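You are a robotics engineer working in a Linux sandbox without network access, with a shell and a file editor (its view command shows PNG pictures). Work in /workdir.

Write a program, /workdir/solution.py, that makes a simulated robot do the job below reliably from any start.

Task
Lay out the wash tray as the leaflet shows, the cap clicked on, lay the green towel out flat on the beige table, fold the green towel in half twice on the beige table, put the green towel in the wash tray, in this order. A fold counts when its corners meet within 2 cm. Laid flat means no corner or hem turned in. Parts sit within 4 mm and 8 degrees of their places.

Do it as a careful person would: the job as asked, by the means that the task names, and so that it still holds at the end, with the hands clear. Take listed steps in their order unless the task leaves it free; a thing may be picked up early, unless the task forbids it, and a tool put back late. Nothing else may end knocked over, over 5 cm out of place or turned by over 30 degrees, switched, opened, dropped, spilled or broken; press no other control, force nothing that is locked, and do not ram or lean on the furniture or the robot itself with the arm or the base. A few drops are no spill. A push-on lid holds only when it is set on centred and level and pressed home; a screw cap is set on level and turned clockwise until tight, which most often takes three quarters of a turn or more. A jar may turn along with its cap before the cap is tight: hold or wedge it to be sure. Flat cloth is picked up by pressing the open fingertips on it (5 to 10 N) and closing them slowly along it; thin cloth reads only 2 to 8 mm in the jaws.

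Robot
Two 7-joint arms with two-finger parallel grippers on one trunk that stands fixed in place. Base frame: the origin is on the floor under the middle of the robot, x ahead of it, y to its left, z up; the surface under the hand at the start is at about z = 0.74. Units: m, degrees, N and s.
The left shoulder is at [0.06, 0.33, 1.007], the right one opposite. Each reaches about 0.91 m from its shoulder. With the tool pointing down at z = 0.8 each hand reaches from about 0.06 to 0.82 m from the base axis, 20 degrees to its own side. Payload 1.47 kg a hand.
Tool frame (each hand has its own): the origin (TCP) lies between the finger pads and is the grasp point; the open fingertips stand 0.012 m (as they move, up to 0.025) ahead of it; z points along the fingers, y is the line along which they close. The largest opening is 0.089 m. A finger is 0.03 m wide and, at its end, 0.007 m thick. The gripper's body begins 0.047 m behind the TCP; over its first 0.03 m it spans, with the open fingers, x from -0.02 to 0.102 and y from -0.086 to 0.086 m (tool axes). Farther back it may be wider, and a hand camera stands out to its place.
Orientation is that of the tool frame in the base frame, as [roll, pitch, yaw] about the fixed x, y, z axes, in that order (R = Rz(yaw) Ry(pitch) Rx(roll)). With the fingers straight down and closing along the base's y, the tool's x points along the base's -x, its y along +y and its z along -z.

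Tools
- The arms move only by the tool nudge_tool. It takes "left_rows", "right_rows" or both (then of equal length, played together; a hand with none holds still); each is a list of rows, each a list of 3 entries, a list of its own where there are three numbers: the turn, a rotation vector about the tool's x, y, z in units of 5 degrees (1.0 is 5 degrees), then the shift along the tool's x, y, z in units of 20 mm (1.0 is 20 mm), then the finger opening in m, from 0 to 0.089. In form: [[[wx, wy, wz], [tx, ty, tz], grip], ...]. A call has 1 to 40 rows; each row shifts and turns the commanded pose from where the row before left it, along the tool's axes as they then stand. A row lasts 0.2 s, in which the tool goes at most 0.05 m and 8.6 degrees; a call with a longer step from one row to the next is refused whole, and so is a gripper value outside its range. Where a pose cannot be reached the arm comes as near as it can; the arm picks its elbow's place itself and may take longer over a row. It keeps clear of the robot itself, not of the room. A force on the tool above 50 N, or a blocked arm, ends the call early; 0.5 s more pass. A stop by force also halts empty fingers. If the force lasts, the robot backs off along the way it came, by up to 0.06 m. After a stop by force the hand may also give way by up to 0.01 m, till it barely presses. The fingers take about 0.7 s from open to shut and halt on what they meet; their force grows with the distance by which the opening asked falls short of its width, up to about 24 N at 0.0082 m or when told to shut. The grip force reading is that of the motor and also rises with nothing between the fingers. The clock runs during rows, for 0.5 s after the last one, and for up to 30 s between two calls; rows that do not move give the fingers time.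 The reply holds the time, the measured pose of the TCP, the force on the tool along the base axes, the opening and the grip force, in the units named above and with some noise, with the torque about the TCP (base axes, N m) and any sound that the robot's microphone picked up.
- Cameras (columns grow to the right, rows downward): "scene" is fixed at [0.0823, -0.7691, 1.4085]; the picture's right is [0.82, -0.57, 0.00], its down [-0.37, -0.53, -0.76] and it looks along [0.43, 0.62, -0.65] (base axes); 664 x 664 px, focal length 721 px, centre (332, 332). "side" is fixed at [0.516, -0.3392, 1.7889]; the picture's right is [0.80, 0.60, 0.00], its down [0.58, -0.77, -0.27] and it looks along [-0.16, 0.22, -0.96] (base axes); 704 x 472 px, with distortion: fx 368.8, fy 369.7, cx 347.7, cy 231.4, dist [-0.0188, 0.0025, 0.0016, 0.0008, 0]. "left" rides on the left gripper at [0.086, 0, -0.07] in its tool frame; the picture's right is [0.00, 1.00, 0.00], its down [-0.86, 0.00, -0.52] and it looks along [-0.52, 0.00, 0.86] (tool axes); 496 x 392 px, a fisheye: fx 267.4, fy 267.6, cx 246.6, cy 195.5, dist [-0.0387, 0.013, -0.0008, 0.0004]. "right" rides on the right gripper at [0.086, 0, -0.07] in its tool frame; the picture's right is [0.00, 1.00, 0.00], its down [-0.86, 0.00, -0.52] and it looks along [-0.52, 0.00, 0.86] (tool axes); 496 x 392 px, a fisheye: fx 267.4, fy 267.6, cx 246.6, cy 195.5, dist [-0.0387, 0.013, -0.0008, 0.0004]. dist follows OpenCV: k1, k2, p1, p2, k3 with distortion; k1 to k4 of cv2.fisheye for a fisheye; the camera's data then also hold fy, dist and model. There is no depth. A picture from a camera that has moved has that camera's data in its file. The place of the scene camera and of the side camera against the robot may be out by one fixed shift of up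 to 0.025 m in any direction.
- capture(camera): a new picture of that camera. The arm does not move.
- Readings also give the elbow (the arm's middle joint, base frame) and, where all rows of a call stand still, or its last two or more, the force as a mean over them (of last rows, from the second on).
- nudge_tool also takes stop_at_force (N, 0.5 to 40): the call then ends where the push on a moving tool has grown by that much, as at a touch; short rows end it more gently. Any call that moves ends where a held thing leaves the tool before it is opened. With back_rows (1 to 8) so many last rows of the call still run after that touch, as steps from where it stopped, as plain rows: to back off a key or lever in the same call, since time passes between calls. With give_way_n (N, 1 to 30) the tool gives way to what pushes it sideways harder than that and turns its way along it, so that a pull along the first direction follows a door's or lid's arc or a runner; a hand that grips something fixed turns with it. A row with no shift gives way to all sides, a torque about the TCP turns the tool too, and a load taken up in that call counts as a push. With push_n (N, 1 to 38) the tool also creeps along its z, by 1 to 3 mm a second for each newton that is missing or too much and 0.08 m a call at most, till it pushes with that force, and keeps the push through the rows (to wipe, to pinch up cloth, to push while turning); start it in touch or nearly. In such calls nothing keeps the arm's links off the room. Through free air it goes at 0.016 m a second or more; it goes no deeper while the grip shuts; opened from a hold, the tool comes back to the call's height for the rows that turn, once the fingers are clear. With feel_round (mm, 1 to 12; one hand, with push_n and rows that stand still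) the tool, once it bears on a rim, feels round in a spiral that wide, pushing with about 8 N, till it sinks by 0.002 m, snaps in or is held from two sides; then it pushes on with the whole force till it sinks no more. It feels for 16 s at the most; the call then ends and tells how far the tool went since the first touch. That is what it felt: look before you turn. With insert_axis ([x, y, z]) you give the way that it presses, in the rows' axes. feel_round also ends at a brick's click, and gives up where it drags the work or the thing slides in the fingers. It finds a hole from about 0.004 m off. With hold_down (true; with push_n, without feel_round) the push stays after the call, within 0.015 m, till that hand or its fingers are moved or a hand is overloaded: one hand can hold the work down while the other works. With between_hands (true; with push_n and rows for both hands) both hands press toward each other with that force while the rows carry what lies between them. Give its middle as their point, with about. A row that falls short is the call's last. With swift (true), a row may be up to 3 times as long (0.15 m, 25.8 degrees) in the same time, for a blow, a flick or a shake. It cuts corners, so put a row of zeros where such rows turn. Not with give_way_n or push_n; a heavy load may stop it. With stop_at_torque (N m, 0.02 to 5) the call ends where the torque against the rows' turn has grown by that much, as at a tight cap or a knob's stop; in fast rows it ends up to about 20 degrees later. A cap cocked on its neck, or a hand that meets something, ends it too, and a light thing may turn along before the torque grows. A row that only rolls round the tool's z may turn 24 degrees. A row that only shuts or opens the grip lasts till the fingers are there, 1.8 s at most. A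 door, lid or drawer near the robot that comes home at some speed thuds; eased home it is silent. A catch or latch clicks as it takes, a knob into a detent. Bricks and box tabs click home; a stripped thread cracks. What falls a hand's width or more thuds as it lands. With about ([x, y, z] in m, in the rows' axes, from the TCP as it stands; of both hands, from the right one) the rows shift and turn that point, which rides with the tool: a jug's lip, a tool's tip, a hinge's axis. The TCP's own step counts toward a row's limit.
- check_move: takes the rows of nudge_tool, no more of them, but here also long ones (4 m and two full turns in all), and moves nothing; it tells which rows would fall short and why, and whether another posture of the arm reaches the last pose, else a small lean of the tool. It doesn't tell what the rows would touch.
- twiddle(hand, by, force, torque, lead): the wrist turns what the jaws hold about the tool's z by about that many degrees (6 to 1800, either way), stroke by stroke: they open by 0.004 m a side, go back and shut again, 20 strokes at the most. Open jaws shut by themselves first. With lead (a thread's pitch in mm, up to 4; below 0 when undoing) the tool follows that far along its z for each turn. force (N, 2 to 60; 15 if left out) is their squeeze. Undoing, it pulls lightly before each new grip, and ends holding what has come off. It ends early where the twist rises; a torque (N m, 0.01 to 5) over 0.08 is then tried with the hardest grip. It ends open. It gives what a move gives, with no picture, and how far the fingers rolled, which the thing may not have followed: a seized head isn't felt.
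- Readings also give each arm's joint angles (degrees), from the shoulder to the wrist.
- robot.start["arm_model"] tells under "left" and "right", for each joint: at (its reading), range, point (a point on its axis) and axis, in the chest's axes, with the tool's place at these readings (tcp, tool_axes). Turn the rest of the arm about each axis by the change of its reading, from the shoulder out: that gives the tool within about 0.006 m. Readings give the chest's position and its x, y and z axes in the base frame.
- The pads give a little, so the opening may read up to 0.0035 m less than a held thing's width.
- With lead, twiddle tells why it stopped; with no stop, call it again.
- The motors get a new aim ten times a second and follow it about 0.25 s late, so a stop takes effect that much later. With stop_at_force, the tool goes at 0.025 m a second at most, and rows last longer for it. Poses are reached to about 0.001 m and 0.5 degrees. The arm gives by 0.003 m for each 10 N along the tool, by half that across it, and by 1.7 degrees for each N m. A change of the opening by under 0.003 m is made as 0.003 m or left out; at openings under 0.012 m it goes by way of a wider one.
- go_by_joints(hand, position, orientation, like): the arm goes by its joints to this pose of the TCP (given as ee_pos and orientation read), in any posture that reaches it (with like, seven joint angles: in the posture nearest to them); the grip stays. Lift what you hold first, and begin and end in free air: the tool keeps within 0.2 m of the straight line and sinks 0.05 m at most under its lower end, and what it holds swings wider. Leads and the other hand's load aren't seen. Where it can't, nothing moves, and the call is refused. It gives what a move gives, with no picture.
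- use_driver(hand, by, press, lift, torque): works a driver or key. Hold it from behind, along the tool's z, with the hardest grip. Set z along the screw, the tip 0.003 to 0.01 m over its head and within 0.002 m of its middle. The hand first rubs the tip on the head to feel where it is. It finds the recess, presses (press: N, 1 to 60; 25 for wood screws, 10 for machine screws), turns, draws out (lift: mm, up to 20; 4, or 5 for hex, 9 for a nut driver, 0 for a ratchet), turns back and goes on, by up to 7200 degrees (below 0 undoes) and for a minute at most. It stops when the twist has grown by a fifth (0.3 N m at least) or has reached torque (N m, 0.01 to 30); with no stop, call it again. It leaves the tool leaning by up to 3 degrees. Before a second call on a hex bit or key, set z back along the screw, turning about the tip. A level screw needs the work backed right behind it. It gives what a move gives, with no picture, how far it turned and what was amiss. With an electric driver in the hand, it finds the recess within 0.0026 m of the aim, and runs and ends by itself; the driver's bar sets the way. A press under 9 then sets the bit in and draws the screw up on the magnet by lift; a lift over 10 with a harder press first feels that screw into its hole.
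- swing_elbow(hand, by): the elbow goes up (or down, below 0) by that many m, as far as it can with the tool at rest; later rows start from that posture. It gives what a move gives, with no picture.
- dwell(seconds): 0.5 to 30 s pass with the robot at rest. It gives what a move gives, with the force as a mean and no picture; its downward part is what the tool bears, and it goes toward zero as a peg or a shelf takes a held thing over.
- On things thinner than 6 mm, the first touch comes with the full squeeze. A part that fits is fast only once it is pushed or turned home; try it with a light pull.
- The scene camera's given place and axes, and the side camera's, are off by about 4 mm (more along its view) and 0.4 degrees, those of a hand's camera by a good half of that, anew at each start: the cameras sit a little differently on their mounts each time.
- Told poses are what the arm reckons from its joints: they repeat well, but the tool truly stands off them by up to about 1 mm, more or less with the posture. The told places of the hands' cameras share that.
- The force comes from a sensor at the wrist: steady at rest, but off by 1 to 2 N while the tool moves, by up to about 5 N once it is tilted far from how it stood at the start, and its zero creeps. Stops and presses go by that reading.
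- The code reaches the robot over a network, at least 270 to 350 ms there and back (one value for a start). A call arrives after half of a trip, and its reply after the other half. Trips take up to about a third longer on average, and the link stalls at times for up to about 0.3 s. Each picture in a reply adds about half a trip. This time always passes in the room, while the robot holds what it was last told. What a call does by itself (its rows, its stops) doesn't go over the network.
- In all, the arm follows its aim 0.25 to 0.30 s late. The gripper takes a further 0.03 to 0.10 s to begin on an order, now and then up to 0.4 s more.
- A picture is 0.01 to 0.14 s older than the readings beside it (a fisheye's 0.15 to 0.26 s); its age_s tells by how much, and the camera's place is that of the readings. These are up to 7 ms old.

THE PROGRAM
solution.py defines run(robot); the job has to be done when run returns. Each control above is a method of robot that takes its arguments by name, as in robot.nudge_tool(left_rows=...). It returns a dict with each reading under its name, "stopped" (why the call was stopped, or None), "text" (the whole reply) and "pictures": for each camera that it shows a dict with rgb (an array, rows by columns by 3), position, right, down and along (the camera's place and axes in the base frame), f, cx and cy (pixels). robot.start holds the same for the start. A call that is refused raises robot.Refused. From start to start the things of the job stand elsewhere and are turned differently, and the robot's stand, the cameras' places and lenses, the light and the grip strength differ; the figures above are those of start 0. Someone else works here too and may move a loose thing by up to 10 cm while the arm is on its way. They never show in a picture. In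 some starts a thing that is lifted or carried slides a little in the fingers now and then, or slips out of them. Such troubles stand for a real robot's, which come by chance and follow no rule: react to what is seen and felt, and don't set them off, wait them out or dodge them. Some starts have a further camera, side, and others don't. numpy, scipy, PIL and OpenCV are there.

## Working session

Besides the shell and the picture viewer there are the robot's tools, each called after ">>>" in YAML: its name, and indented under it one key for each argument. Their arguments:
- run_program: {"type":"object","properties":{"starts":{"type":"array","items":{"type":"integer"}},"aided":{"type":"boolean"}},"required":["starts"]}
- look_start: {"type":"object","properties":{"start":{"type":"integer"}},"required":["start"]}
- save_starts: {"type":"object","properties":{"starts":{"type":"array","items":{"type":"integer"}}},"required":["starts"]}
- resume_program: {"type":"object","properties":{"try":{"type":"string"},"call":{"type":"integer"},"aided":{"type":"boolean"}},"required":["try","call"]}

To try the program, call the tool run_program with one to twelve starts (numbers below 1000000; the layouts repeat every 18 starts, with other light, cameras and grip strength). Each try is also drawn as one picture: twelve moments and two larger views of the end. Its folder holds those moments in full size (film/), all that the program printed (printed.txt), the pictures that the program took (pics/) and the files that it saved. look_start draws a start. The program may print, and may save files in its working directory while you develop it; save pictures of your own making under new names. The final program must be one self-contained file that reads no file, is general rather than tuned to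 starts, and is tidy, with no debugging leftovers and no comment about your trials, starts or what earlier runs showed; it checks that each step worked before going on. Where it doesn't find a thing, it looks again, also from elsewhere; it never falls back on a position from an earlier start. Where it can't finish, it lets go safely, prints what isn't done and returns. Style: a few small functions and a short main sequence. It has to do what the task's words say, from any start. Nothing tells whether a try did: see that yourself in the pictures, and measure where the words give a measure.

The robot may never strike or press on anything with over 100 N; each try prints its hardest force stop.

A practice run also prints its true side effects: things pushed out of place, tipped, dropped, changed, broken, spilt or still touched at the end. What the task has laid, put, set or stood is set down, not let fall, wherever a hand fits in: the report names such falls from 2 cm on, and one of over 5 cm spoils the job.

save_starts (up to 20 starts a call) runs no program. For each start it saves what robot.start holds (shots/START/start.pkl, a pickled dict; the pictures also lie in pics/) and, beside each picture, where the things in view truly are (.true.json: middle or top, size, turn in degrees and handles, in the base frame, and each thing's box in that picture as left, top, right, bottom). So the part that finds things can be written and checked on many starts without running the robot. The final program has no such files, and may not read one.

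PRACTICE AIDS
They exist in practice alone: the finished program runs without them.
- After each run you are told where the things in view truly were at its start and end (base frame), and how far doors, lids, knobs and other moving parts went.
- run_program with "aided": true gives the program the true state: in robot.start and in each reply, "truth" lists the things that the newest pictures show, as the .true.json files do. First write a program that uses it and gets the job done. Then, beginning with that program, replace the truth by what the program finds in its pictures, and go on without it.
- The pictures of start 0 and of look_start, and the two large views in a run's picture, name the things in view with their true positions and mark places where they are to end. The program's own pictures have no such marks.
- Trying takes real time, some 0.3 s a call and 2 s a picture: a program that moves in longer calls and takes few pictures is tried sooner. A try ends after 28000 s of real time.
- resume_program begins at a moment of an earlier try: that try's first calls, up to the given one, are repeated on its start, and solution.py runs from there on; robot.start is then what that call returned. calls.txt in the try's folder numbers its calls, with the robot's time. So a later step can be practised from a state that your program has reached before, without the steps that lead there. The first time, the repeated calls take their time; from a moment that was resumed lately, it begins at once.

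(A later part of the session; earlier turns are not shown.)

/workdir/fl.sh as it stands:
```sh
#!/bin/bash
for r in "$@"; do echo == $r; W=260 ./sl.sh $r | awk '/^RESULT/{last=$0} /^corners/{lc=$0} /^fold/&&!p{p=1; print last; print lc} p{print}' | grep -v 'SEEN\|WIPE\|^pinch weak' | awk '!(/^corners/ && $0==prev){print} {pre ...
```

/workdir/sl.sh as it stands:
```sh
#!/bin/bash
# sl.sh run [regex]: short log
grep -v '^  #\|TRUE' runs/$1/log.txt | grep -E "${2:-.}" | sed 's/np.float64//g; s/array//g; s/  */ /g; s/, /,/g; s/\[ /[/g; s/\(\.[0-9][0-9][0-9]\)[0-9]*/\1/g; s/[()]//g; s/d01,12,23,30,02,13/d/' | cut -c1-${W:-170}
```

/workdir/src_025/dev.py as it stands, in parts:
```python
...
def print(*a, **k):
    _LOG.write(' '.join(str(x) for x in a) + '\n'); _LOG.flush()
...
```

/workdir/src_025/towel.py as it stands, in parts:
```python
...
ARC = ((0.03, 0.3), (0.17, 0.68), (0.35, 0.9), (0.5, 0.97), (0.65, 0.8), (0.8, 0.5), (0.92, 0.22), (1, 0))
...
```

```bash
cd /workdir; cat > t26.py <<'E'
import re,sys,glob,ast,numpy as np
np.set_printoptions(linewidth=200,suppress=True)
rows=[]
for d in sorted(glob.glob('runs/0*')):
    if d.split('/')[1][:3]<(sys.argv[1] if len(sys.argv)>1 else '021'): continue
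    try: L=[l for l in open(d+'/log.txt') if not l.startswith('  #') and 'TRUE' not in l]
    except: continue
    def res(l):
        m=re.match(r'RESULT \w+ real \d+ (\[\[.*?\]\]) z (\[.*?\])',l)
        return m and np.c_[ast.literal_eval(m[1]),ast.literal_eval(m[2])]
    def tel(l):
        m=re.match(r'\s+\w+ (\[\[.*?\]\]) top (\d+) (\{.*\})',l); return np.array(ast.literal_eval(m[1])),ast.literal_eval(m[3])
    last=None
    for i,l in enumerate(L):
        if l.startswith('RESULT') and res(l) is not None: last=res(l)
        if l.startswith("fold {'right'") and 'None' not in l:
            costs=dict(zip('rl',re.findall(r"': \((?:np.float64\()?([\d.]+)",l)))
            P=A=R=None; W=[]; th={}
            for m in L[i+1:]:
                if m.startswith('pinch right') : th['r']=m.split()[3]
                if m.startswith('pinch left') : th['l']=m.split()[3]
                if 'PINCHED' in m: P=tel(m)
                if ' ARC' in m: A=tel(m)
                if 'WIPE' in m: W.append(tel(m))
                if m.startswith('RESULT'): R=res(m); break
            if P is None or R is None or A is None: continue
            for h in 'rl':
                idx=np.argsort(last[:,1]); idx=idx[:2] if h=='r' else idx[2:]
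                b,t=sorted(idx,key=lambda k:last[k,0])
                s=1 if h=='l' else -1
                rows.append((h,d[5:],'c%2d th%4.1f'%(float(costs[h]),float(th[h])*1000),'grip',(last[t,:2]-P[1][h][:2]),'tail',P[0][t]-[*P[1][h][:2],0],'bot',P[0][b,:2]-last[b,:2],R[b,:2]-last[b,:2],'arc',A[0][t]-[*A[1][h][:2],0],'w',[int(w[0][t][0]-A[1][h][0]) for w in W],'end',R[t]-[*A[1][h][:2],0],'ERR',R[t,:2]-R[b,:2]))
for r in sorted(rows,key=lambda r:(r[0],r[2][:3])): print(re.sub(r'\s+',' ',' '.join(map(str,r))).replace('[ ','['))
E
python3 t26.py 021
```

```text
l 022_start29 c 0 th 4.7 grip [40 15] tail [1 18 5] bot [3 1] [-1 0] arc [3 17 20] w [-32, -32, -32] end [-32 15 17] ERR [12 3]
l 022_start44 c 0 th 4.3 grip [40 19] tail [9 10 2] bot [9 6] [4 5] arc [18 0 14] w [21, 6, -14] end [-47 9 9] ERR [-8 -2]
l 025_start80 c 0 th 4.4 grip [39 19] tail [1 19 17] bot [18 12] [15 12] arc [1 19 29] w [-45, -45, -45] end [-45 17 6] ERR [-20 -15]
l 024_start58 c 7 th 4.4 grip [41 14] tail [15 13 3] bot [7 3] [7 4] arc [18 18 14] w [22, 12, -9] end [-52 19 3] ERR [-19 -5]
l 025_start72 c 9 th 4.7 grip [41 26] tail [17 15 3] bot [9 3] [5 3] arc [20 20 13] w [26, 14, -9] end [-51 16 6] ERR [-11 -5]
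l 023_start39 c15 th 6.0 grip [39 26] tail [1 26 8] bot [4 0] [1 -1] arc [1 25 22] w [-37, -37, -37] end [-37 24 16] ERR [15 8]
l 023_start46 c15 th 6.5 grip [41 24] tail [3 26 6] bot [-1 -1] [-7 -1] arc [4 26 21] w [-37, -37, -37] end [-37 30 17] ERR [16 12]
l 025_start79 c20 th 4.4 grip [40 24] tail [17 18 3] bot [11 7] [10 7] arc [18 18 15] w [15, 12, -11] end [-57 16 3] ERR [-22 -8]
l 021_start27 c24 th 4.3 grip [39 23] tail [1 24 2] bot [6 1] [2 0] arc [3 24 18] w [-44, -44, -44] end [-44 20 14] ERR [-2 5]
l 022_start35 c30 th 5.3 grip [38 37] tail [21 30 3] bot [3 3] [-1 2] arc [20 30 13] w [13, 7, -12] end [-56 24 9] ERR [-10 -1]
l 022_start38 c30 th 4.8 grip [39 42] tail [12 32 3] bot [11 7] [6 7] arc [21 23 16] w [27, 11, -10] end [-57 30 3] ERR [-21 -6]
l 023_start43 c30 th 4.9 grip [41 34] tail [20 27 3] bot [3 7] [-7 6] arc [21 28 14] w [17, 4, -19] end [-60 22 13] ERR [1 -4]
l 024_start50 c30 th 4.8 grip [38 35] tail [11 25 3] bot [6 3] [2 2] arc [22 16 15] w [25, 13, -13] end [-48 22 12] ERR [4 1]
l 024_start59 c30 th 5.1 grip [39 34] tail [14 28 4] bot [5 0] [1 0] arc [14 29 20] w [-42, -42, -42] end [-42 34 19] ERR [11 6]
l 024_start66 c30 th 6.0 grip [40 33] tail [12 30 7] bot [6 2] [3 1] arc [12 30 23] w [-42, -42, -42] end [-42 32 19] ERR [11 3]
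l 025_start74 c30 th 4.7 grip [36 42] tail [9 29 8] bot [8 5] [4 3] arc [11 29 22] w [-42, -42, -42] end [-42 33 18] ERR [8 4]
l 025_start82 c30 th 4.8 grip [38 40] tail [12 28 10] bot [10 6] [0 4] arc [14 28 23] w [-1, -18, -36] end [-55 27 9] ERR [-3 2]
l 025_start83 c30 th 4.1 grip [40 41] tail [8 30 12] bot [4 1] [2 1] arc [8 29 27] w [-39, -39, -39] end [-39 33 18] ERR [8 7]
l 022_start33 c39 th 4.0 grip [40 40] tail [20 33 3] bot [7 7] [3 7] arc [20 36 16] w [26, 5, -19] end [-53 28 6] ERR [-11 -5]
l 024_start55 c45 th 4.3 grip [41 45] tail [13 39 3] bot [5 1] [5 0] arc [12 40 19] w [-42, -42, -42] end [-42 41 17] ERR [8 7]
r 021_start27 c 0 th 4.9 grip [41 -16] tail [0 -14 2] bot [4 1] [4 2] arc [1 -14 17] w [-46, -46, -46] end [-46 -13 19] ERR [-8 12]
r 022_start29 c 0 th 4.7 grip [39 -14] tail [-1 -12 5] bot [2 0] [5 -2] arc [0 -12 19] w [-37, -37, -37] end [-37 -14 24] ERR [4 13]
r 022_start33 c 0 th 4.7 grip [38 -19] tail [-1 -17 7] bot [1 -2] [2 -1] arc [0 -18 22] w [-38, -38, -38] end [-38 -18 18] ERR [3 9]
r 022_start35 c 0 th 5.5 grip [37 -21] tail [0 -20 11] bot [5 -4] [5 -4] arc [0 -20 26] w [-42, -42, -42] end [-42 -21 16] ERR [-3 10]
r 022_start38 c 0 th 4.8 grip [38 -18] tail [1 -15 8] bot [0 0] [0 0] arc [2 -13 24] w [-38, -38, -38] end [-38 -12 17] ERR [8 13]
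r 022_start44 c 0 th 5.3 grip [39 -17] tail [0 -17 3] bot [0 -1] [2 -3] arc [0 -17 18] w [-44, -44, -44] end [-44 -16 18] ERR [0 11]
r 023_start39 c 0 th 4.8 grip [38 -17] tail [-1 -16 6] bot [2 0] [2 0] arc [-1 -17 21] w [-42, -42, -42] end [-42 -15 12] ERR [4 12]
r 023_start43 c 0 th 4.3 grip [39 -18] tail [-1 -15 2] bot [-1 0] [1 -2] arc [1 -15 18] w [-41, -41, -41] end [-41 -9 22] ERR [6 16]
r 023_start46 c 0 th 4.8 grip [39 -20] tail [-2 -17 6] bot [4 -2] [4 -1] arc [-1 -17 22] w [-39, -39, -39] end [-39 -15 21] ERR [4 13]
r 024_start50 c 0 th 4.4 grip [41 -17] tail [0 -18 3] bot [4 -2] [5 -2] arc [1 -17 17] w [-46, -46, -46] end [-46 -16 16] ERR [-8 11]
r 024_start55 c 0 th 4.3 grip [39 -20] tail [0 -16 18] bot [3 1] [3 0] arc [0 -16 32] w [-41, -41, -41] end [-41 -21 10] ERR [-3 10]
r 024_start58 c 0 th 4.8 grip [41 -19] tail [-2 -16 2] bot [0 4] [1 5] arc [0 -16 18] w [-48, -48, -48] end [-48 -11 18] ERR [-2 8]
r 024_start59 c 0 th 6.1 grip [35 -15] tail [-1 -11 9] bot [4 0] [6 0] arc [1 -12 23] w [-43, -43, -43] end [-43 -11 9] ERR [-6 16]
r 024_start66 c 0 th 4.8 grip [38 -22] tail [-1 -23 6] bot [2 1] [1 2] arc [0 -23 20] w [-44, -44, -44] end [-44 -23 11] ERR [-2 3]
r 025_start72 c 0 th 4.7 grip [41 -24] tail [0 -23 3] bot [2 -1] [2 0] arc [1 -22 17] w [-43, -43, -43] end [-43 -20 9] ERR [0 6]
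r 025_start74 c 0 th 6.1 grip [36 -23] tail [0 -8 32] bot [5 -2] [5 -2] arc [0 -8 47] w [-41, -41, -41] end [-41 -21 9] ERR [-1 9]
r 025_start79 c 0 th 4.4 grip [33 -23] tail [-3 -21 9] bot [-1 -2] [-3 0] arc [-1 -21 24] w [-16, -41, -41] end [-41 -16 9] ERR [7 8]
r 025_start80 c 0 th 6.4 grip [40 -22] tail [-1 -19 6] bot [-5 15] [-3 16] arc [0 -19 21] w [-44, -44, -44] end [-44 -13 10] ERR [4 -2]
r 025_start82 c 0 th 4.8 grip [39 -20] tail [-1 -19 3] bot [-2 -1] [1 -3] arc [0 -19 19] w [-5, -46, -46] end [-46 -19 12] ERR [0 16]
r 025_start83 c 0 th 4.8 grip [38 -25] tail [-2 -15 21] bot [4 -2] [6 -2] arc [-1 -15 35] w [-38, -38, -38] end [-38 -22 9] ERR [0 8]
```

```bash
cd /workdir; ./fl.sh 025_start80 | head -24 | cut -c1-200
```

```text
== 025_start80
R 1588 [[-129,590],[145,572],[126,183],[-150,191]] z [3,5,3,4]
corners 0 -3 [[0.278,0.279],[0.403,0.393],1.035] [89,3,92,2,87,3,85,3]
fold {'right': 0,-94,'left': 0,85}
pinch right 0.046 0.006 5.7 0.028
pinch left 0.046 0.004 27 0.029
 PINCHED [[-111,602,3],[107,572,17],[85,186,6],[-155,206,4]] top 21 {'l': [106,553,30],'r': [86,205,29]}
 ARC [[-116,601,3],[-88,589,29],[-105,199,21],[-153,206,4]] top 36 {'l': [-89,570,40],'r': [-105,218,45]}
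R 1874 [[-114,602],[-134,587],[-149,205],[-153,207]] z [3,6,10,3]
corners 1 -3 [[0.137,0.142],[0.397,0.412],0.526] [85,6,79,8,87,4,85,5]
fold {'left': 0,-182}
pinch left 0.052 0.012 28 0.030
 PINCHED [[-115,597,3],[-134,582,5],[-124,233,47],[-124,231,37]] top 47 {'l': [-91,234,30]}
 ARC [[-115,598,3],[-135,584,5],[-130,553,47],[-117,394,14]] top 50 {'l': [-79,551,56]}
R 1990 [[-115,598],[-136,584],[-123,584],[-118,394]] z [3,4,15,14]
corners 2 0 [[0.144,0.153],[0.248,0.204],0.326] [91,7,81,5,96,2,108,4]
corners 1 0 [[0.144,0.153],[0.248,0.204],0.326] [91,7,81,5,96,2,108,4]
R 1993 [[-115,598],[-136,584],[-123,584],[-118,394]] z [3,4,15,14]
open_out left [0.003 0.591] 79 35,74
pinch left 0.04 0.008 27 0.032
 TRAIL [[-72,591,64],[-95,599,76],[-74,319,3],[-71,345,3]] top 189 {'l': [-96,560,198],'r': [-65,225,250]}
tail [-0.090 0.252] 90 -105 1 0.307
R 2193 [[20,532],[9,530],[-76,321],[-69,344]] z [3,11,4,3]
corners 0 -25 [[0.104,0.104],[0.235,0.278],0.321] [116,10,107,7,132,4,84,8]
```

```bash
cd /workdir; for r in 025_start79 025_start80 025_start72 024_start58; do echo == $r; awk "/^fold \{'right'/{p=1} p{print} /PINCHED/{if(p)exit}" runs/$r/log.txt | sed 's/ q\[.*//' | cut -c1-190; done
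```

```text
== 025_start79
fold {'right': (0, np.float64(-93.37488309816342)), 'left': (np.float64(20.778691714945808), np.float64(86.62511690183658))}
  #313 691.3 (4.2) go_by  r [0.6056, -0.0341, 1.0106] F[-0.7, -0.3, 0.4] g88.4/0
  #314 694.0 (3.5) nudge  r [0.6045, -0.0359, 0.8006] F[-0.9, -0.4, 0.2] g45.6/0
  #315 696.5 (8.2) nudge {'stop_at_force': 5} r [0.6055, -0.0342, 0.7679] F[-1.2, -0.4, 2.4] g45.6/0
     TRUE towel [[0.374, 0.341, 0.743], [0.648, 0.34, 0.743], [0.622, -0.055, 0.744], [0.355, -0.041, 0.743]] 0.751 0.97 
  #316 698.6 (10.8) nudge {'push_n': 7} r [0.5919, -0.0336, 0.7682] F[1.0, -0.2, 6.7] g10.0/4
     TRUE towel [[0.374, 0.342, 0.743], [0.651, 0.335, 0.743], [0.592, -0.054, 0.744], [0.355, -0.042, 0.743]] 0.756 0.95 
  #317 704.6 (32.8) nudge  r [0.5876, -0.0338, 0.7685] F[0.5, -0.5, 4.7] g6.4/6
     TRUE towel [[0.374, 0.342, 0.743], [0.652, 0.333, 0.743], [0.586, -0.055, 0.745], [0.355, -0.042, 0.743]] 0.757 0.94 
pinch weak 0.0064 5.7
  #318 706.3 (6.7) nudge  r [0.5881, -0.0339, 0.7688] F[-0.14, -0.31, 2.35] g12.0/0
     TRUE towel [[0.375, 0.342, 0.743], [0.652, 0.333, 0.743], [0.588, -0.054, 0.749], [0.355, -0.042, 0.743]] 0.756 0.94 
  #319 709.0 (13.1) nudge  r [0.5878, -0.0336, 0.7686] F[-0.71, -0.37, 1.83] g4.4/28
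     TRUE towel [[0.375, 0.342, 0.743], [0.652, 0.333, 0.743], [0.585, -0.054, 0.749], [0.355, -0.042, 0.743]] 0.757 0.94 
pinch right 0.046 0.0044 27.9 0.02859999999999996
  #320 711.4 (13.4) go_by  l [0.6254, 0.3152, 1.0106] F[0.1, -0.1, -0.3] g45.6/0
     TRUE towel [[0.375, 0.342, 0.743], [0.652, 0.333, 0.743], [0.585, -0.054, 0.748], [0.355, -0.042, 0.743]] 0.757 0.94 
  #321 713.4 (12.4) nudge  l [0.6251, 0.314, 0.7995] F[0.8, 0.2, -0.8] g45.6/0
  #322 716.0 (13.1) nudge {'stop_at_force': 5} l [0.6264, 0.3147, 0.7682] F[0.0, 0.3, 1.7] g45.6/0
     TRUE towel [[0.377, 0.344, 0.743], [0.653, 0.333, 0.742], [0.585, -0.054, 0.749], [0.355, -0.042, 0.743]] 0.757 0.94 
  #323 718.0 (11.2) nudge {'push_n': 7} l [0.6119, 0.3158, 0.7689] F[2.3, -0.5, 6.9] g10.0/2
     TRUE towel [[0.385, 0.348, 0.743], [0.628, 0.333, 0.743], [0.585, -0.054, 0.749], [0.354, -0.043, 0.743]] 0.757 0.91 
  #324 724.5 (31.0) nudge  l [0.6074, 0.3159, 0.7687] F[1.3, -0.2, 4.4] g6.4/5
     TRUE towel [[0.385, 0.348, 0.743], [0.625, 0.333, 0.743], [0.585, -0.054, 0.749], [0.354, -0.043, 0.743]] 0.757 0.91 
pinch weak 0.0064 5.3
  #325 726.2 (9.0) nudge  l [0.6075, 0.3161, 0.7694] F[0.25, -0.38, 2.23] g12.0/0
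     TRUE towel [[0.385, 0.348, 0.743], [0.628, 0.334, 0.743], [0.585, -0.054, 0.749], [0.354, -0.043, 0.743]] 0.757 0.91 
  #326 727.8 (8.9) nudge  l [0.6077, 0.316, 0.7692] F[0.44, -0.35, 1.6] g4.4/28
     TRUE towel [[0.385, 0.348, 0.743], [0.625, 0.334, 0.743], [0.585, -0.054, 0.749], [0.354, -0.043, 0.743]] 0.757 0.91 
pinch left 0.046 0.0044 28.0 0.029200000000000004
   PINCHED [[-112, 589, 3], [128, 575, 3], [88, 187, 9], [-143, 198, 3]] top 17 {'l': [111, 557, 29], 'r': [91, 208, 29]}
== 025_start80
fold {'right': (0, np.float64(-94.56622252644915)), 'left': (0, np.float64(85.43377747355085))}
  #313 698.4 (5.1) go_by  r [0.5499, -0.1364, 1.0097] F[0.0, -0.2, 0.5] g88.9/0
  #314 701.0 (3.8) nudge  r [0.5502, -0.1389, 0.8012] F[0.2, -0.1, 0.9] g45.5/0
  #315 703.6 (7.0) nudge {'stop_at_force': 5} r [0.5504, -0.1374, 0.7658] F[0.2, 0.0, 2.0] g45.5/0
     TRUE towel [[0.315, 0.25, 0.743], [0.589, 0.232, 0.745], [0.568, -0.158, 0.744], [0.294, -0.149, 0.744]] 0.751 1.0 
  #316 705.7 (11.3) nudge {'push_n': 7} r [0.5361, -0.1357, 0.7676] F[1.9, -0.3, 6.8] g11.2/4
     TRUE towel [[0.314, 0.249, 0.743], [0.589, 0.232, 0.745], [0.537, -0.154, 0.745], [0.298, -0.15, 0.744]] 0.761 0.97 
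  #317 712.0 (40.0) nudge  r [0.5314, -0.1356, 0.7681] F[1.4, -0.1, 4.4] g7.9/10
     TRUE towel [[0.314, 0.249, 0.743], [0.589, 0.232, 0.745], [0.531, -0.155, 0.745], [0.298, -0.15, 0.744]] 0.762 0.96 
pinch weak 0.0079 9.8
  #318 714.1 (12.0) nudge  r [0.5315, -0.1359, 0.7693] F[0.3, -0.09, 1.13] g14.1/0
     TRUE towel [[0.314, 0.249, 0.743], [0.589, 0.232, 0.745], [0.533, -0.155, 0.746], [0.298, -0.149, 0.744]] 0.761 0.97 
  #319 720.7 (31.9) nudge  r [0.5309, -0.1356, 0.7686] F[0.43, -0.03, 0.86] g6.4/6
     TRUE towel [[0.314, 0.249, 0.743], [0.589, 0.232, 0.745], [0.53, -0.154, 0.746], [0.298, -0.149, 0.744]] 0.761 0.96 
pinch right 0.046 0.0064 5.7 0.02859999999999996
  #320 724.1 (18.0) go_by  l [0.5673, 0.2108, 1.0107] F[0.4, 0.1, -0.1] g46.4/0
     TRUE towel [[0.314, 0.249, 0.743], [0.589, 0.232, 0.745], [0.529, -0.154, 0.746], [0.298, -0.149, 0.744]] 0.761 0.96 
  #321 726.1 (10.1) nudge  l [0.5692, 0.2114, 0.799] F[0.4, 0.3, -0.4] g46.4/0
  #322 728.7 (13.3) nudge {'stop_at_force': 5} l [0.5685, 0.211, 0.7658] F[0.1, 0.5, 2.2] g46.4/0
     TRUE towel [[0.314, 0.249, 0.743], [0.589, 0.231, 0.747], [0.529, -0.154, 0.746], [0.298, -0.149, 0.744]] 0.761 0.96 
  #323 731.3 (17.0) nudge {'push_n': 7} l [0.5547, 0.2115, 0.7685] F[2.4, -0.1, 7.1] g10.8/5
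     TRUE towel [[0.333, 0.262, 0.743], [0.559, 0.229, 0.754], [0.529, -0.154, 0.746], [0.289, -0.134, 0.744]] 0.761 0.93 
  #324 737.6 (39.6) nudge  l [0.5503, 0.2128, 0.7691] F[1.0, 0.6, 5.5] g6.4/7
     TRUE towel [[0.333, 0.262, 0.743], [0.552, 0.231, 0.754], [0.529, -0.154, 0.746], [0.289, -0.134, 0.744]] 0.761 0.91 
pinch weak 0.0064 6.9
  #325 739.2 (9.0) nudge  l [0.5506, 0.2127, 0.7693] F[0.49, 0.18, 1.84] g12.3/0
     TRUE towel [[0.333, 0.262, 0.743], [0.555, 0.232, 0.757], [0.529, -0.154, 0.746], [0.289, -0.134, 0.744]] 0.761 0.92 
  #326 740.9 (10.2) nudge  l [0.5504, 0.2126, 0.7696] F[-0.12, 0.11, 1.89] g4.4/28
     TRUE towel [[0.333, 0.262, 0.743], [0.551, 0.232, 0.757], [0.529, -0.154, 0.746], [0.289, -0.134, 0.744]] 0.761 0.91 
pinch left 0.046 0.0044 27.6 0.02959999999999996
   PINCHED [[-111, 602, 3], [107, 572, 17], [85, 186, 6], [-155, 206, 4]] top 21 {'l': [106, 553, 30], 'r': [86, 205, 29]}
== 025_start72
fold {'right': (0, np.float64(-91.2508568391068)), 'left': (np.float64(9.312011722198164), np.float64(88.7491431608932))}
  #326 719.1 (6.2) go_by  r [0.5537, -0.1856, 1.0098] F[0.1, -0.7, 0.1] g88.9/0
  #327 721.0 (2.6) nudge  r [0.5541, -0.186, 0.8011] F[0.2, -0.6, 0.3] g46.0/0
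  #328 723.6 (7.3) nudge {'stop_at_force': 5} r [0.5538, -0.186, 0.768] F[-0.5, -0.8, 2.4] g46.0/0
     TRUE towel [[0.303, 0.186, 0.743], [0.576, 0.188, 0.743], [0.575, -0.209, 0.742], [0.301, -0.208, 0.743]] 0.749 1.0 
  #329 725.7 (11.1) nudge {'push_n': 7} r [0.5393, -0.1857, 0.7686] F[1.7, -0.6, 6.4] g10.1/5
     TRUE towel [[0.303, 0.186, 0.743], [0.579, 0.183, 0.743], [0.542, -0.209, 0.742], [0.303, -0.209, 0.743]] 0.757 0.97 
  #330 727.8 (14.8) nudge  r [0.5345, -0.1858, 0.7687] F[1.2, -0.9, 4.1] g4.7/24
     TRUE towel [[0.304, 0.186, 0.743], [0.58, 0.181, 0.743], [0.534, -0.209, 0.743], [0.303, -0.209, 0.743]] 0.758 0.96 
pinch right 0.046 0.0047 24.0 0.02870000000000006
  #331 731.4 (21.1) go_by  l [0.5534, 0.1623, 1.0095] F[-0.1, -0.2, -0.4] g46.4/0
  #332 734.1 (17.0) nudge  l [0.5535, 0.1615, 0.8009] F[0.0, -0.2, -0.2] g46.4/0
  #333 736.8 (17.1) nudge {'stop_at_force': 5} l [0.5542, 0.1616, 0.7683] F[-0.6, -0.1, 2.5] g44.5/0
     TRUE towel [[0.306, 0.187, 0.743], [0.579, 0.181, 0.742], [0.534, -0.209, 0.743], [0.303, -0.209, 0.743]] 0.758 0.96 
  #334 738.8 (15.8) nudge {'push_n': 7} l [0.5399, 0.1614, 0.769] F[1.7, -0.5, 5.9] g6.6/4
     TRUE towel [[0.312, 0.189, 0.743], [0.556, 0.179, 0.743], [0.534, -0.209, 0.743], [0.303, -0.209, 0.743]] 0.758 0.91 
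  #335 740.4 (10.6) nudge  l [0.5353, 0.1614, 0.7693] F[1.3, -0.4, 3.7] g4.7/17
     TRUE towel [[0.312, 0.189, 0.743], [0.552, 0.177, 0.743], [0.534, -0.209, 0.743], [0.303, -0.209, 0.743]] 0.758 0.91 
pinch left 0.046 0.0047 16.7 0.029299999999999993
   PINCHED [[-84, 578, 3], [156, 566, 3], [138, 180, 3], [-93, 180, 3]] top 18 {'l': [139, 551, 29], 'r': [138, 203, 29]}
== 024_start58
fold {'right': (0, np.float64(-95.06991734391127)), 'left': (7.5, np.float64(84.93008265608873))}
  #281 633.0 (5.0) go_by  r [0.5987, -0.2462, 1.0098] F[0.8, -0.3, 0.1] g88.8/0
  #282 634.9 (2.5) nudge  r [0.5998, -0.244, 0.8005] F[1.2, 0.2, 0.2] g46.4/0
  #283 637.6 (6.2) nudge {'stop_at_force': 5} r [0.5989, -0.2459, 0.7674] F[0.0, -0.8, 2.5] g46.4/0
     TRUE towel [[0.62, -0.263, 0.741], [0.349, -0.251, 0.743], [0.371, 0.147, 0.743], [0.642, 0.124, 0.745]] 0.75 0.99 
  #284 639.9 (8.8) nudge {'push_n': 7} r [0.5847, -0.2443, 0.7682] F[2.6, 0.1, 6.2] g10.4/4
     TRUE towel [[0.587, -0.26, 0.741], [0.351, -0.251, 0.743], [0.37, 0.147, 0.743], [0.642, 0.124, 0.745]] 0.758 0.98 
  #285 641.8 (8.7) nudge  r [0.5792, -0.2443, 0.7682] F[1.3, -0.2, 3.1] g4.8/28
     TRUE towel [[0.578, -0.26, 0.742], [0.351, -0.251, 0.743], [0.37, 0.147, 0.743], [0.642, 0.124, 0.745]] 0.758 0.97 
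pinch right 0.046 0.0048 28.4 0.028200000000000003
  #286 645.5 (16.6) go_by  l [0.6189, 0.1099, 1.01] F[-0.1, 0.3, -0.1] g45.6/0
  #287 647.4 (8.6) nudge  l [0.6192, 0.1087, 0.8015] F[0.1, 0.1, 0.8] g45.6/0
  #288 650.0 (10.1) nudge {'stop_at_force': 5} l [0.6191, 0.1091, 0.7682] F[-0.8, 0.3, 2.3] g45.6/0
     TRUE towel [[0.577, -0.26, 0.742], [0.351, -0.251, 0.743], [0.371, 0.147, 0.743], [0.642, 0.124, 0.742]] 0.758 0.97 
  #289 652.1 (10.2) nudge {'push_n': 7} l [0.6049, 0.1096, 0.7694] F[1.5, -0.2, 6.0] g10.0/3
     TRUE towel [[0.577, -0.26, 0.742], [0.348, -0.247, 0.743], [0.378, 0.15, 0.743], [0.614, 0.126, 0.741]] 0.758 0.91 
  #290 658.6 (33.4) nudge  l [0.601, 0.11, 0.7698] F[1.2, -0.6, 4.7] g6.4/7
     TRUE towel [[0.577, -0.26, 0.742], [0.348, -0.247, 0.743], [0.378, 0.15, 0.743], [0.61, 0.125, 0.742]] 0.758 0.9 
pinch weak 0.0064 7.1
  #291 660.5 (9.1) nudge  l [0.6007, 0.11, 0.7708] F[-0.08, 0.13, 0.69] g12.0/0
     TRUE towel [[0.577, -0.26, 0.742], [0.348, -0.247, 0.743], [0.378, 0.15, 0.743], [0.613, 0.124, 0.742]] 0.758 0.91 
  #292 662.2 (8.6) nudge  l [0.6006, 0.1098, 0.7707] F[-0.23, 0.26, 0.58] g4.4/28
     TRUE towel [[0.577, -0.26, 0.742], [0.348, -0.247, 0.743], [0.378, 0.15, 0.743], [0.616, 0.123, 0.743]] 0.759 0.91 
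pinch left 0.046 0.0044 28.1 0.03070000000000006
   PINCHED [[80, 179, 2], [-149, 192, 3], [-119, 589, 3], [119, 562, 3]] top 19 {'l': [104, 549, 31], 'r': [82, 195, 29]}
```

```bash
cd /workdir; cat t23.py; cat > t27.py <<'E'
import re,sys,glob,ast,numpy as np
np.set_printoptions(linewidth=200,suppress=True)
for d in sorted(glob.glob('runs/0*')):
    if d.split('/')[1][:3]<(sys.argv[1] if len(sys.argv)>1 else '018'): continue
    try: L=[l for l in open(d+'/log.txt') if not l.startswith('  #') and 'TRUE' not in l]
    except: continue
    def res(l):
        m=re.match(r'RESULT (\w+) real \d+ (\[\[.*?\]\]) z (\[.*?\])',l)
        return m and (m[1],np.c_[ast.literal_eval(m[2]),ast.literal_eval(m[3])])
    sp=lambda C:int(max(np.linalg.norm(a[:2]-b[:2]) for a in C for b in C))
    last=None; n=0
    for l in L:
        r=res(l)
        if l.startswith('pinch right'): p=l.split()[2:4]
        if r and r[0]=='bay' and last is not None and sp(last)<40:
            o=np.argsort(last[:,2]); A=last[o]; B=r[1][o]; D=B-A; D=(D-D.mean(0)).round().astype(int)
            print(d[5:],n,sp(A),'->',sp(B),'before x',A[1:,0]-A[0,0],'y',A[1:,1]-A[0,1],' dx',D[:,0],'dy',D[:,1],p,'at',B[0,:2]); n+=1
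        if r: last=r[1] if r[0]!='bay' else None
E
python3 t27.py
```

```text
import glob,re,numpy as np
def cs(l): return np.array(eval(re.search(r'\[\[.*?\]\]',l).group(0)))[:,:2]
def spread(c): return int(max(np.linalg.norm(a-b) for a in c for b in c))
for f in sorted(glob.glob('runs/0*_start*/log.txt')):
    L=[l for l in open(f).read().split('\n') if not l.startswith('  #') and 'TRUE' not in l]
    for i,l in enumerate(L):
        if l.startswith('stow'):
            try:
                b=[x for x in L[:i] if x.startswith('RESULT')][-1]; k=[j for j in range(i,len(L)) if L[j].startswith('RESULT')][0]
                P=[re.sub(r'(\.\d{4})\d+',r'\1',x[6:]) for x in L[i:k] if x.startswith('pinch')]
                A,B=cs(b),cs(L[k]); d=(B-B.mean(0))-(A-A.mean(0))
                print(f.split('/')[1],spread(A),'->',spread(B),d[:,1].round().astype(int),P)
            except Exception as e: pass
018_start1 0 19 -> 21 before x [3 5 6] y [ 4 19 12]  dx [ 0 -1  0  0] dy [ 0  0  2 -1] ['0.072', '0.0177'] at [-117   94]
018_start10 0 16 -> 20 before x [16  4  0] y [ 2 13 -2]  dx [ 0  0  1 -2] dy [ 2  3 -4 -2] ['0.072', '0.0178'] at [-122  107]
019_start24 0 29 -> 35 before x [-13 -13  -4] y [ 2 26 10]  dx [ 2  4 -1 -5] dy [-3 -5  3  5] ['0.072', '0.0171'] at [-106   93]
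019_start27 0 17 -> 15 before x [-17 -13  -8] y [ 1 12 -2]  dx [-1  1  3 -2] dy [ 3  2 -3 -1] ['0.072', '0.0157'] at [-99 113]
021_start27 0 12 -> 9 before x [-3 -5  2] y [ 5 11  3]  dx [-1  0  3 -1] dy [ 4  0 -1 -2] ['0.072', '0.0159'] at [-106  113]
022_start33 0 12 -> 13 before x [-11  -9 -12] y [-4  6 -4]  dx [0 0 1 0] dy [ 0  2 -1 -1] ['0.072', '0.018'] at [-111  110]
022_start35 0 16 -> 16 before x [-10  -6  -6] y [ 0 10 -6]  dx [0 0 2 0] dy [ 2  3 -2 -2] ['0.072', '0.0163'] at [-111  114]
022_start38 0 20 -> 40 before x [20 13  5] y [ 5  3 -3]  dx [ 1  3 -2 -2] dy [  3  16  -7 -11] ['0.072', '0.014'] at [-118  114]
022_start44 0 15 -> 17 before x [ -9  -9 -14] y [-1  7 -6]  dx [-1  1  2 -3] dy [ 2  0 -2  0] ['0.072', '0.0187'] at [-106  109]
023_start39 0 28 -> 24 before x [15 16 10] y [10 23 12]  dx [ 6  0 -2 -5] dy [24 -9 -7 -8] ['0.072', '0.0156'] at [-121  123]
023_start43 0 9 -> 9 before x [ 1  3 -4] y [-4  5 -1]  dx [-2 -2  2  2] dy [ 2  2 -2 -2] ['0.072', '0.0181'] at [-112  110]
023_start46 0 26 -> 25 before x [14 12  7] y [12 24 12]  dx [ 0  0  2 -2] dy [ 2 -2  0 -2] ['0.072', '0.0161'] at [-123   94]
024_start50 0 13 -> 23 before x [5 5 8] y [ 2  5 -8]  dx [ 0  0  1 -1] dy [ 8  0 -2 -6] ['0.086', '0.0164'] at [-120  113]
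024_start59 0 15 -> 12 before x [12  6 -3] y [6 8 2]  dx [ 0 -4 -1  6] dy [ 4  1  0 -6] ['0.072', '0.0173'] at [-122   99]
024_start66 0 15 -> 15 before x [11 15  8] y [  2   3 -10]  dx [ 0  0 -2  2] dy [ 0 -1  1 -1] ['0.072', '0.016'] at [-121  103]
025_start72 0 14 -> 19 before x [-11  -6  -8] y [-4  7 -7]  dx [-8 -2  9  0] dy [-1  2  1 -1] ['0.086', '0.0183'] at [-110  113]
025_start72 1 37 -> 40 before x [3 9 0] y [29 36 20]  dx [ 3  3 -2 -4] dy [-2  1  2 -2] ['0.086', '0.0191'] at [-110   65]
025_start72 2 38 -> 23 before x [-1  6 -6] y [32 38 17]  dx [-2 -2  2  1] dy [22 -7 -8 -7] ['0.086', '0.0183'] at [-93 122]
025_start74 0 16 -> 17 before x [ 6  8 10] y [ 4 14  4]  dx [-2 -2  6  0] dy [ 5  2 -2 -4] ['0.086', '0.0177'] at [-127  106]
025_start74 1 26 -> 26 before x [ 3 18 11] y [10 20  4]  dx [-4  0  3  2] dy [ 8  0 -4 -4] ['0.086', '0.0181'] at [-122  116]
025_start79 0 28 -> 27 before x [-23 -14 -24] y [ -7  -3 -16]  dx [-6  0  6  0] dy [ 0  5  1 -5] ['0.086', '0.0184'] at [-102  119]
025_start82 0 4 -> 15 before x [-3 -1  1] y [3 4 1]  dx [-10   0   6   4] dy [-2  4  1 -2] ['0.086', '0.0173'] at [-128  104]
025_start82 1 34 -> 23 before x [ 7 17 12] y [26 30 15]  dx [ 0 -1  3 -1] dy [13 -3 -5 -6] ['0.086', '0.0156'] at [-114  119]
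025_start82 2 22 -> 27 before x [ 4 18  8] y [11 14  0]  dx [ 2  1  1 -4] dy [-4  4  4 -4] ['0.086', '0.0184'] at [-109  103]
025_start82 3 21 -> 26 before x [-4 15  3] y [10 15  0]  dx [-2  4  2 -4] dy [ 0  0  2 -2] ['0.086', '0.0189'] at [-99 120]
025_start83 0 13 -> 15 before x [7 2 2] y [ 8 12 -1]  dx [-1 -5  7  0] dy [ 3 -1  0 -1] ['0.086', '0.0163'] at [-122  108]
025_start83 1 21 -> 22 before x [-1  9  4] y [ 8 19  3]  dx [-8  2  0  5] dy [ 2  0 -2 -1] ['0.086', '0.0185'] at [-114  109]
```

```bash
cd /workdir; grep -n -A24 'def stow' src_024/towel.py; for r in 025_start82 025_start72 024_start50; do echo == $r; awk "/^stow /{p=1} p{print} /RESULT bay/{if(p)exit}" runs/$r/log.txt | sed 's/ q\[.*//' | cut -c1-150 | tail -22; done
```

```text
331:    def stow(self, corners):
332-        """Takes the folded towel by its crease and draws it over the rim into the tray's bay."""
333-        bench, crease = self.bench, corners["right"].mean(0)
334-        out, carry = unit(crease - corners["left"].mean(0)), TUNE.get("carry", 0.13)
335-        spin = wrap(bench.tray[3] - 90 - bearing(out))
336-
337-        def path(yaw, _=None):
338-            way = ((np.clip(bench.from_tray(crease)[1] - 0.11, 0.08, 0.27), carry), (0.08, carry), (0.02, 0.08), (-0.03, 0.04))
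339-            return [(at(crease - 0.05 * out, 0.06), down(yaw))] + [(bench.in_tray(-0.05, y, height), down(yaw + spin)) for y, height in way]
340-
341-        grip = self.choose("right", along("right", crease, out, 4), path)
342-        note("stow", grip and grip[:2])
343-        if grip and self.pinch("right", grip[2], 0.0152):
344-            tell(self, "PINCHED")
345-            bench.follow([{"right": (*pose, None)} for pose in path(grip[1])], speed=0.11)
346-            bench.move("right", bench.place("right") + TUNE.get("lift", 0.006) * UP)
347-            self.release(["right"])
348-
349-    def in_bay(self):
350-        """Whether the towel lies in the tray's bay, folded twice."""
351-        bench = self.bench
352-        bench.travel("right", bench.in_tray(-0.09, 0.05, 0.27), down(180, 17, 0), OPEN)
353-        outline = Outline(bench.look("right"), self.origin, 0.02)
354-        report(self, "bay", outline)
355-        if not outline.corners(2):
== 025_start82
stow (0, np.float64(-174.63981039274535))
  #339 743.3 (2.3) go_by  r [0.3978, -0.0215, 1.0098] F[-1.0, 0.2, -1.4] g88.3/0
  #340 745.3 (3.1) nudge  r [0.3986, -0.0221, 0.8004] F[-0.3, 0.3, -0.7] g88.3/0
  #341 748.0 (8.0) nudge {'stop_at_force': 5} r [0.3989, -0.0215, 0.7626] F[-0.9, 0.0, 2.1] g86.0/1
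     TRUE towel [[0.321, 0.131, 0.743], [0.318, 0.134, 0.749], [0.321, 0.135, 0.755], [0.322, 0.131, 0.765]] 0.784 0.26 
  #342 751.3 (23.0) nudge {'push_n': 7} r [0.3971, 0.0112, 0.7733] F[-0.7, -2.2, 7.1] g17.3/22
     TRUE towel [[0.324, 0.133, 0.743], [0.321, 0.136, 0.749], [0.324, 0.137, 0.755], [0.325, 0.133, 0.765]] 0.792 0.2 
  #343 752.6 (10.1) nudge  r [0.3961, 0.0173, 0.7738] F[-0.4, -1.6, 5.4] g17.3/21
     TRUE towel [[0.324, 0.14, 0.743], [0.321, 0.143, 0.749], [0.324, 0.144, 0.755], [0.326, 0.14, 0.765]] 0.793 0.2 
pinch right 0.086 0.0173 21.4 0.03380000000000005
   PINCHED [[-122, 579, 3], [-125, 582, 9], [-122, 583, 15], [-120, 579, 25]] top 53 {'r': [-49, 457, 34]}
  #344 760.7 (66.0) nudge  r [0.397, -0.4568, 0.7858] F[0.0, 0.9, 2.1] g16.3/19
     TRUE towel [[0.318, -0.334, 0.749], [0.323, -0.324, 0.755], [0.332, -0.327, 0.761], [0.333, -0.333, 0.771]] 0.805 0.21 
  #345 762.0 (9.1) nudge  r [0.3973, -0.457, 0.7856] F[-0.57, 1.17, 2.36] g16.3/19
  #346 764.0 (14.8) nudge  r [0.3969, -0.4959, 0.7848] F[-0.6, 0.0, -0.5] g86.5/0
     TRUE towel [[0.318, -0.335, 0.749], [0.324, -0.326, 0.755], [0.332, -0.328, 0.761], [0.333, -0.334, 0.771]] 0.788 0.25 
  #347 766.3 (3.7) nudge  r [0.396, -0.4954, 1.0096] F[-0.4, 0.0, -0.7] g86.5/0
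  #348 768.1 (2.2) go_by  r [0.3555, -0.3892, 1.0107] F[-0.2, -0.7, 0.1] g86.5/0
  #349 769.2 (1.4) nudge  r [0.3555, -0.389, 1.0104] F[0.0, -0.8, -0.1] g86.5/0
  #350 capture right real 1809 took 2.1
RESULT bay real 1809 [[-128, 104], [-122, 113], [-114, 111], [-113, 105]] z [9, 15, 21, 31] d01,12,23,30,02,13 [12, 10, 11, 26, 19, 20] 48 0.25
== 025_start72
stow (0, np.float64(-178.89428646785882))
  #362 804.0 (2.1) go_by  r [0.3679, 0.0278, 1.01] F[0.3, -1.1, -0.1] g88.9/0
  #363 806.4 (2.7) nudge  r [0.3671, 0.0264, 0.8001] F[-0.1, -0.9, 0.3] g86.2/0
  #364 809.1 (7.1) nudge {'stop_at_force': 5} r [0.3676, 0.0275, 0.763] F[-0.5, -0.7, 1.9] g86.2/0
  #365 812.4 (21.1) nudge {'push_n': 7} r [0.3686, 0.0603, 0.7735] F[-0.4, -3.4, 6.9] g18.7/22
     TRUE towel [[0.308, 0.193, 0.743], [0.297, 0.189, 0.747], [0.302, 0.2, 0.758], [0.301, 0.186, 0.766]] 0.785 0.21 
  #366 813.7 (9.2) nudge  r [0.3683, 0.0664, 0.7745] F[0.1, -2.6, 4.5] g18.3/21
     TRUE towel [[0.308, 0.2, 0.743], [0.297, 0.196, 0.747], [0.303, 0.207, 0.758], [0.301, 0.192, 0.766]] 0.785 0.21 
pinch right 0.086 0.0183 21.4 0.034499999999999975
   PINCHED [[-88, 589, 3], [-99, 585, 7], [-93, 596, 18], [-95, 581, 26]] top 45 {'r': [-28, 456, 34]}
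  #367 821.8 (53.4) nudge  r [0.3479, -0.4068, 0.7851] F[-0.4, 0.6, 3.3] g17.5/20
     TRUE towel [[0.286, -0.275, 0.749], [0.281, -0.276, 0.754], [0.297, -0.266, 0.763], [0.286, -0.283, 0.773]] 0.796 0.2 
  #368 823.0 (9.0) nudge  r [0.3479, -0.4069, 0.7852] F[-0.28, 0.68, 3.26] g17.5/20
  #369 825.1 (9.9) nudge  r [0.3485, -0.4455, 0.784] F[-0.1, -0.4, 0.2] g86.2/0
     TRUE towel [[0.286, -0.276, 0.749], [0.281, -0.277, 0.755], [0.297, -0.267, 0.764], [0.286, -0.283, 0.773]] 0.786 0.24 
  #370 827.4 (4.8) nudge  r [0.3471, -0.4453, 1.0093] F[-0.2, -0.9, -0.2] g86.2/0
  #371 829.1 (2.2) go_by  r [0.306, -0.3392, 1.0099] F[0.1, -1.2, 0.1] g86.2/0
  #372 830.7 (2.0) nudge  r [0.306, -0.3395, 1.0099] F[0.0, -1.0, 0.2] g88.9/0
  #373 capture right real 2247 took 3.4
RESULT bay real 2247 [[-110, 113], [-115, 112], [-99, 122], [-110, 106]] z [9, 15, 24, 33] d01,12,23,30,02,13 [7, 20, 21, 25, 20, 19] 46 0.24
== 024_start50
  #358 770.3 (4.5) nudge  r [0.3733, -0.0488, 1.0098] F[-0.1, 0.0, 0.5] g71.6/0
  #359 771.4 (1.4) go_by  r [0.3714, -0.043, 1.0098] F[0.4, 0.1, 0.5] g71.6/0
  #360 773.3 (2.7) nudge  r [0.3712, -0.0438, 0.8] F[0.1, 0.2, 0.9] g85.7/0
  #361 776.0 (11.6) nudge {'stop_at_force': 5} r [0.3709, -0.044, 0.7633] F[0.1, 0.1, 0.8] g85.7/0
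     TRUE towel [[0.289, 0.115, 0.757], [0.292, 0.102, 0.762], [0.284, 0.111, 0.743], [0.289, 0.113, 0.749]] 0.779 0.25 
  #362 779.3 (42.2) nudge {'push_n': 7} r [0.3684, -0.0102, 0.7742] F[0.6, -1.8, 6.8] g16.8/21
     TRUE towel [[0.292, 0.121, 0.757], [0.294, 0.107, 0.762], [0.286, 0.116, 0.743], [0.291, 0.118, 0.749]] 0.788 0.21 
  #363 780.6 (17.0) nudge  r [0.3673, -0.0041, 0.7752] F[0.0, -1.4, 4.9] g16.4/21
     TRUE towel [[0.291, 0.128, 0.757], [0.294, 0.114, 0.762], [0.286, 0.124, 0.743], [0.291, 0.126, 0.749]] 0.789 0.2 
pinch right 0.086 0.0164 20.7 0.03520000000000001
   PINCHED [[-105, 516, 17], [-102, 502, 22], [-110, 512, 3], [-105, 514, 9]] top 49 {'r': [-29, 384, 35]}
  #364 786.1 (52.2) nudge  r [0.3464, -0.4189, 0.7817] F[0.0, 4.5, 11.2] g15.1/18
     TRUE towel [[0.281, -0.281, 0.763], [0.283, -0.298, 0.768], [0.275, -0.276, 0.749], [0.281, -0.283, 0.756]] 0.798 0.21 
  #365 787.1 (10.7) nudge  r [0.3454, -0.4201, 0.7844] F[1.2, 1.9, 3.7] g15.1/18
     TRUE towel [[0.282, -0.282, 0.763], [0.283, -0.298, 0.768], [0.276, -0.276, 0.749], [0.282, -0.284, 0.756]] 0.801 0.21 
  #366 789.2 (17.3) nudge  r [0.3448, -0.4586, 0.7838] F[0.3, 0.9, 0.5] g86.3/0
     TRUE towel [[0.282, -0.281, 0.763], [0.283, -0.297, 0.768], [0.276, -0.275, 0.749], [0.281, -0.282, 0.756]] 0.787 0.25 
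  #367 791.5 (3.6) nudge  r [0.3445, -0.4578, 1.0096] F[0.2, 0.9, 0.5] g86.3/0
  #368 793.3 (2.4) go_by  r [0.3063, -0.3391, 1.0095] F[1.2, 0.1, 1.2] g86.3/0
  #369 794.4 (1.3) nudge  r [0.3056, -0.3381, 1.0098] F[0.4, -0.4, 0.9] g86.3/0
  #370 capture right real 2099 took 2.8
RESULT bay real 2098 [[-114, 107], [-113, 91], [-120, 113], [-115, 106]] z [23, 28, 9, 16] d01,12,23,30,02,13 [16, 29, 11, 7, 16, 19] 47 0.25
```

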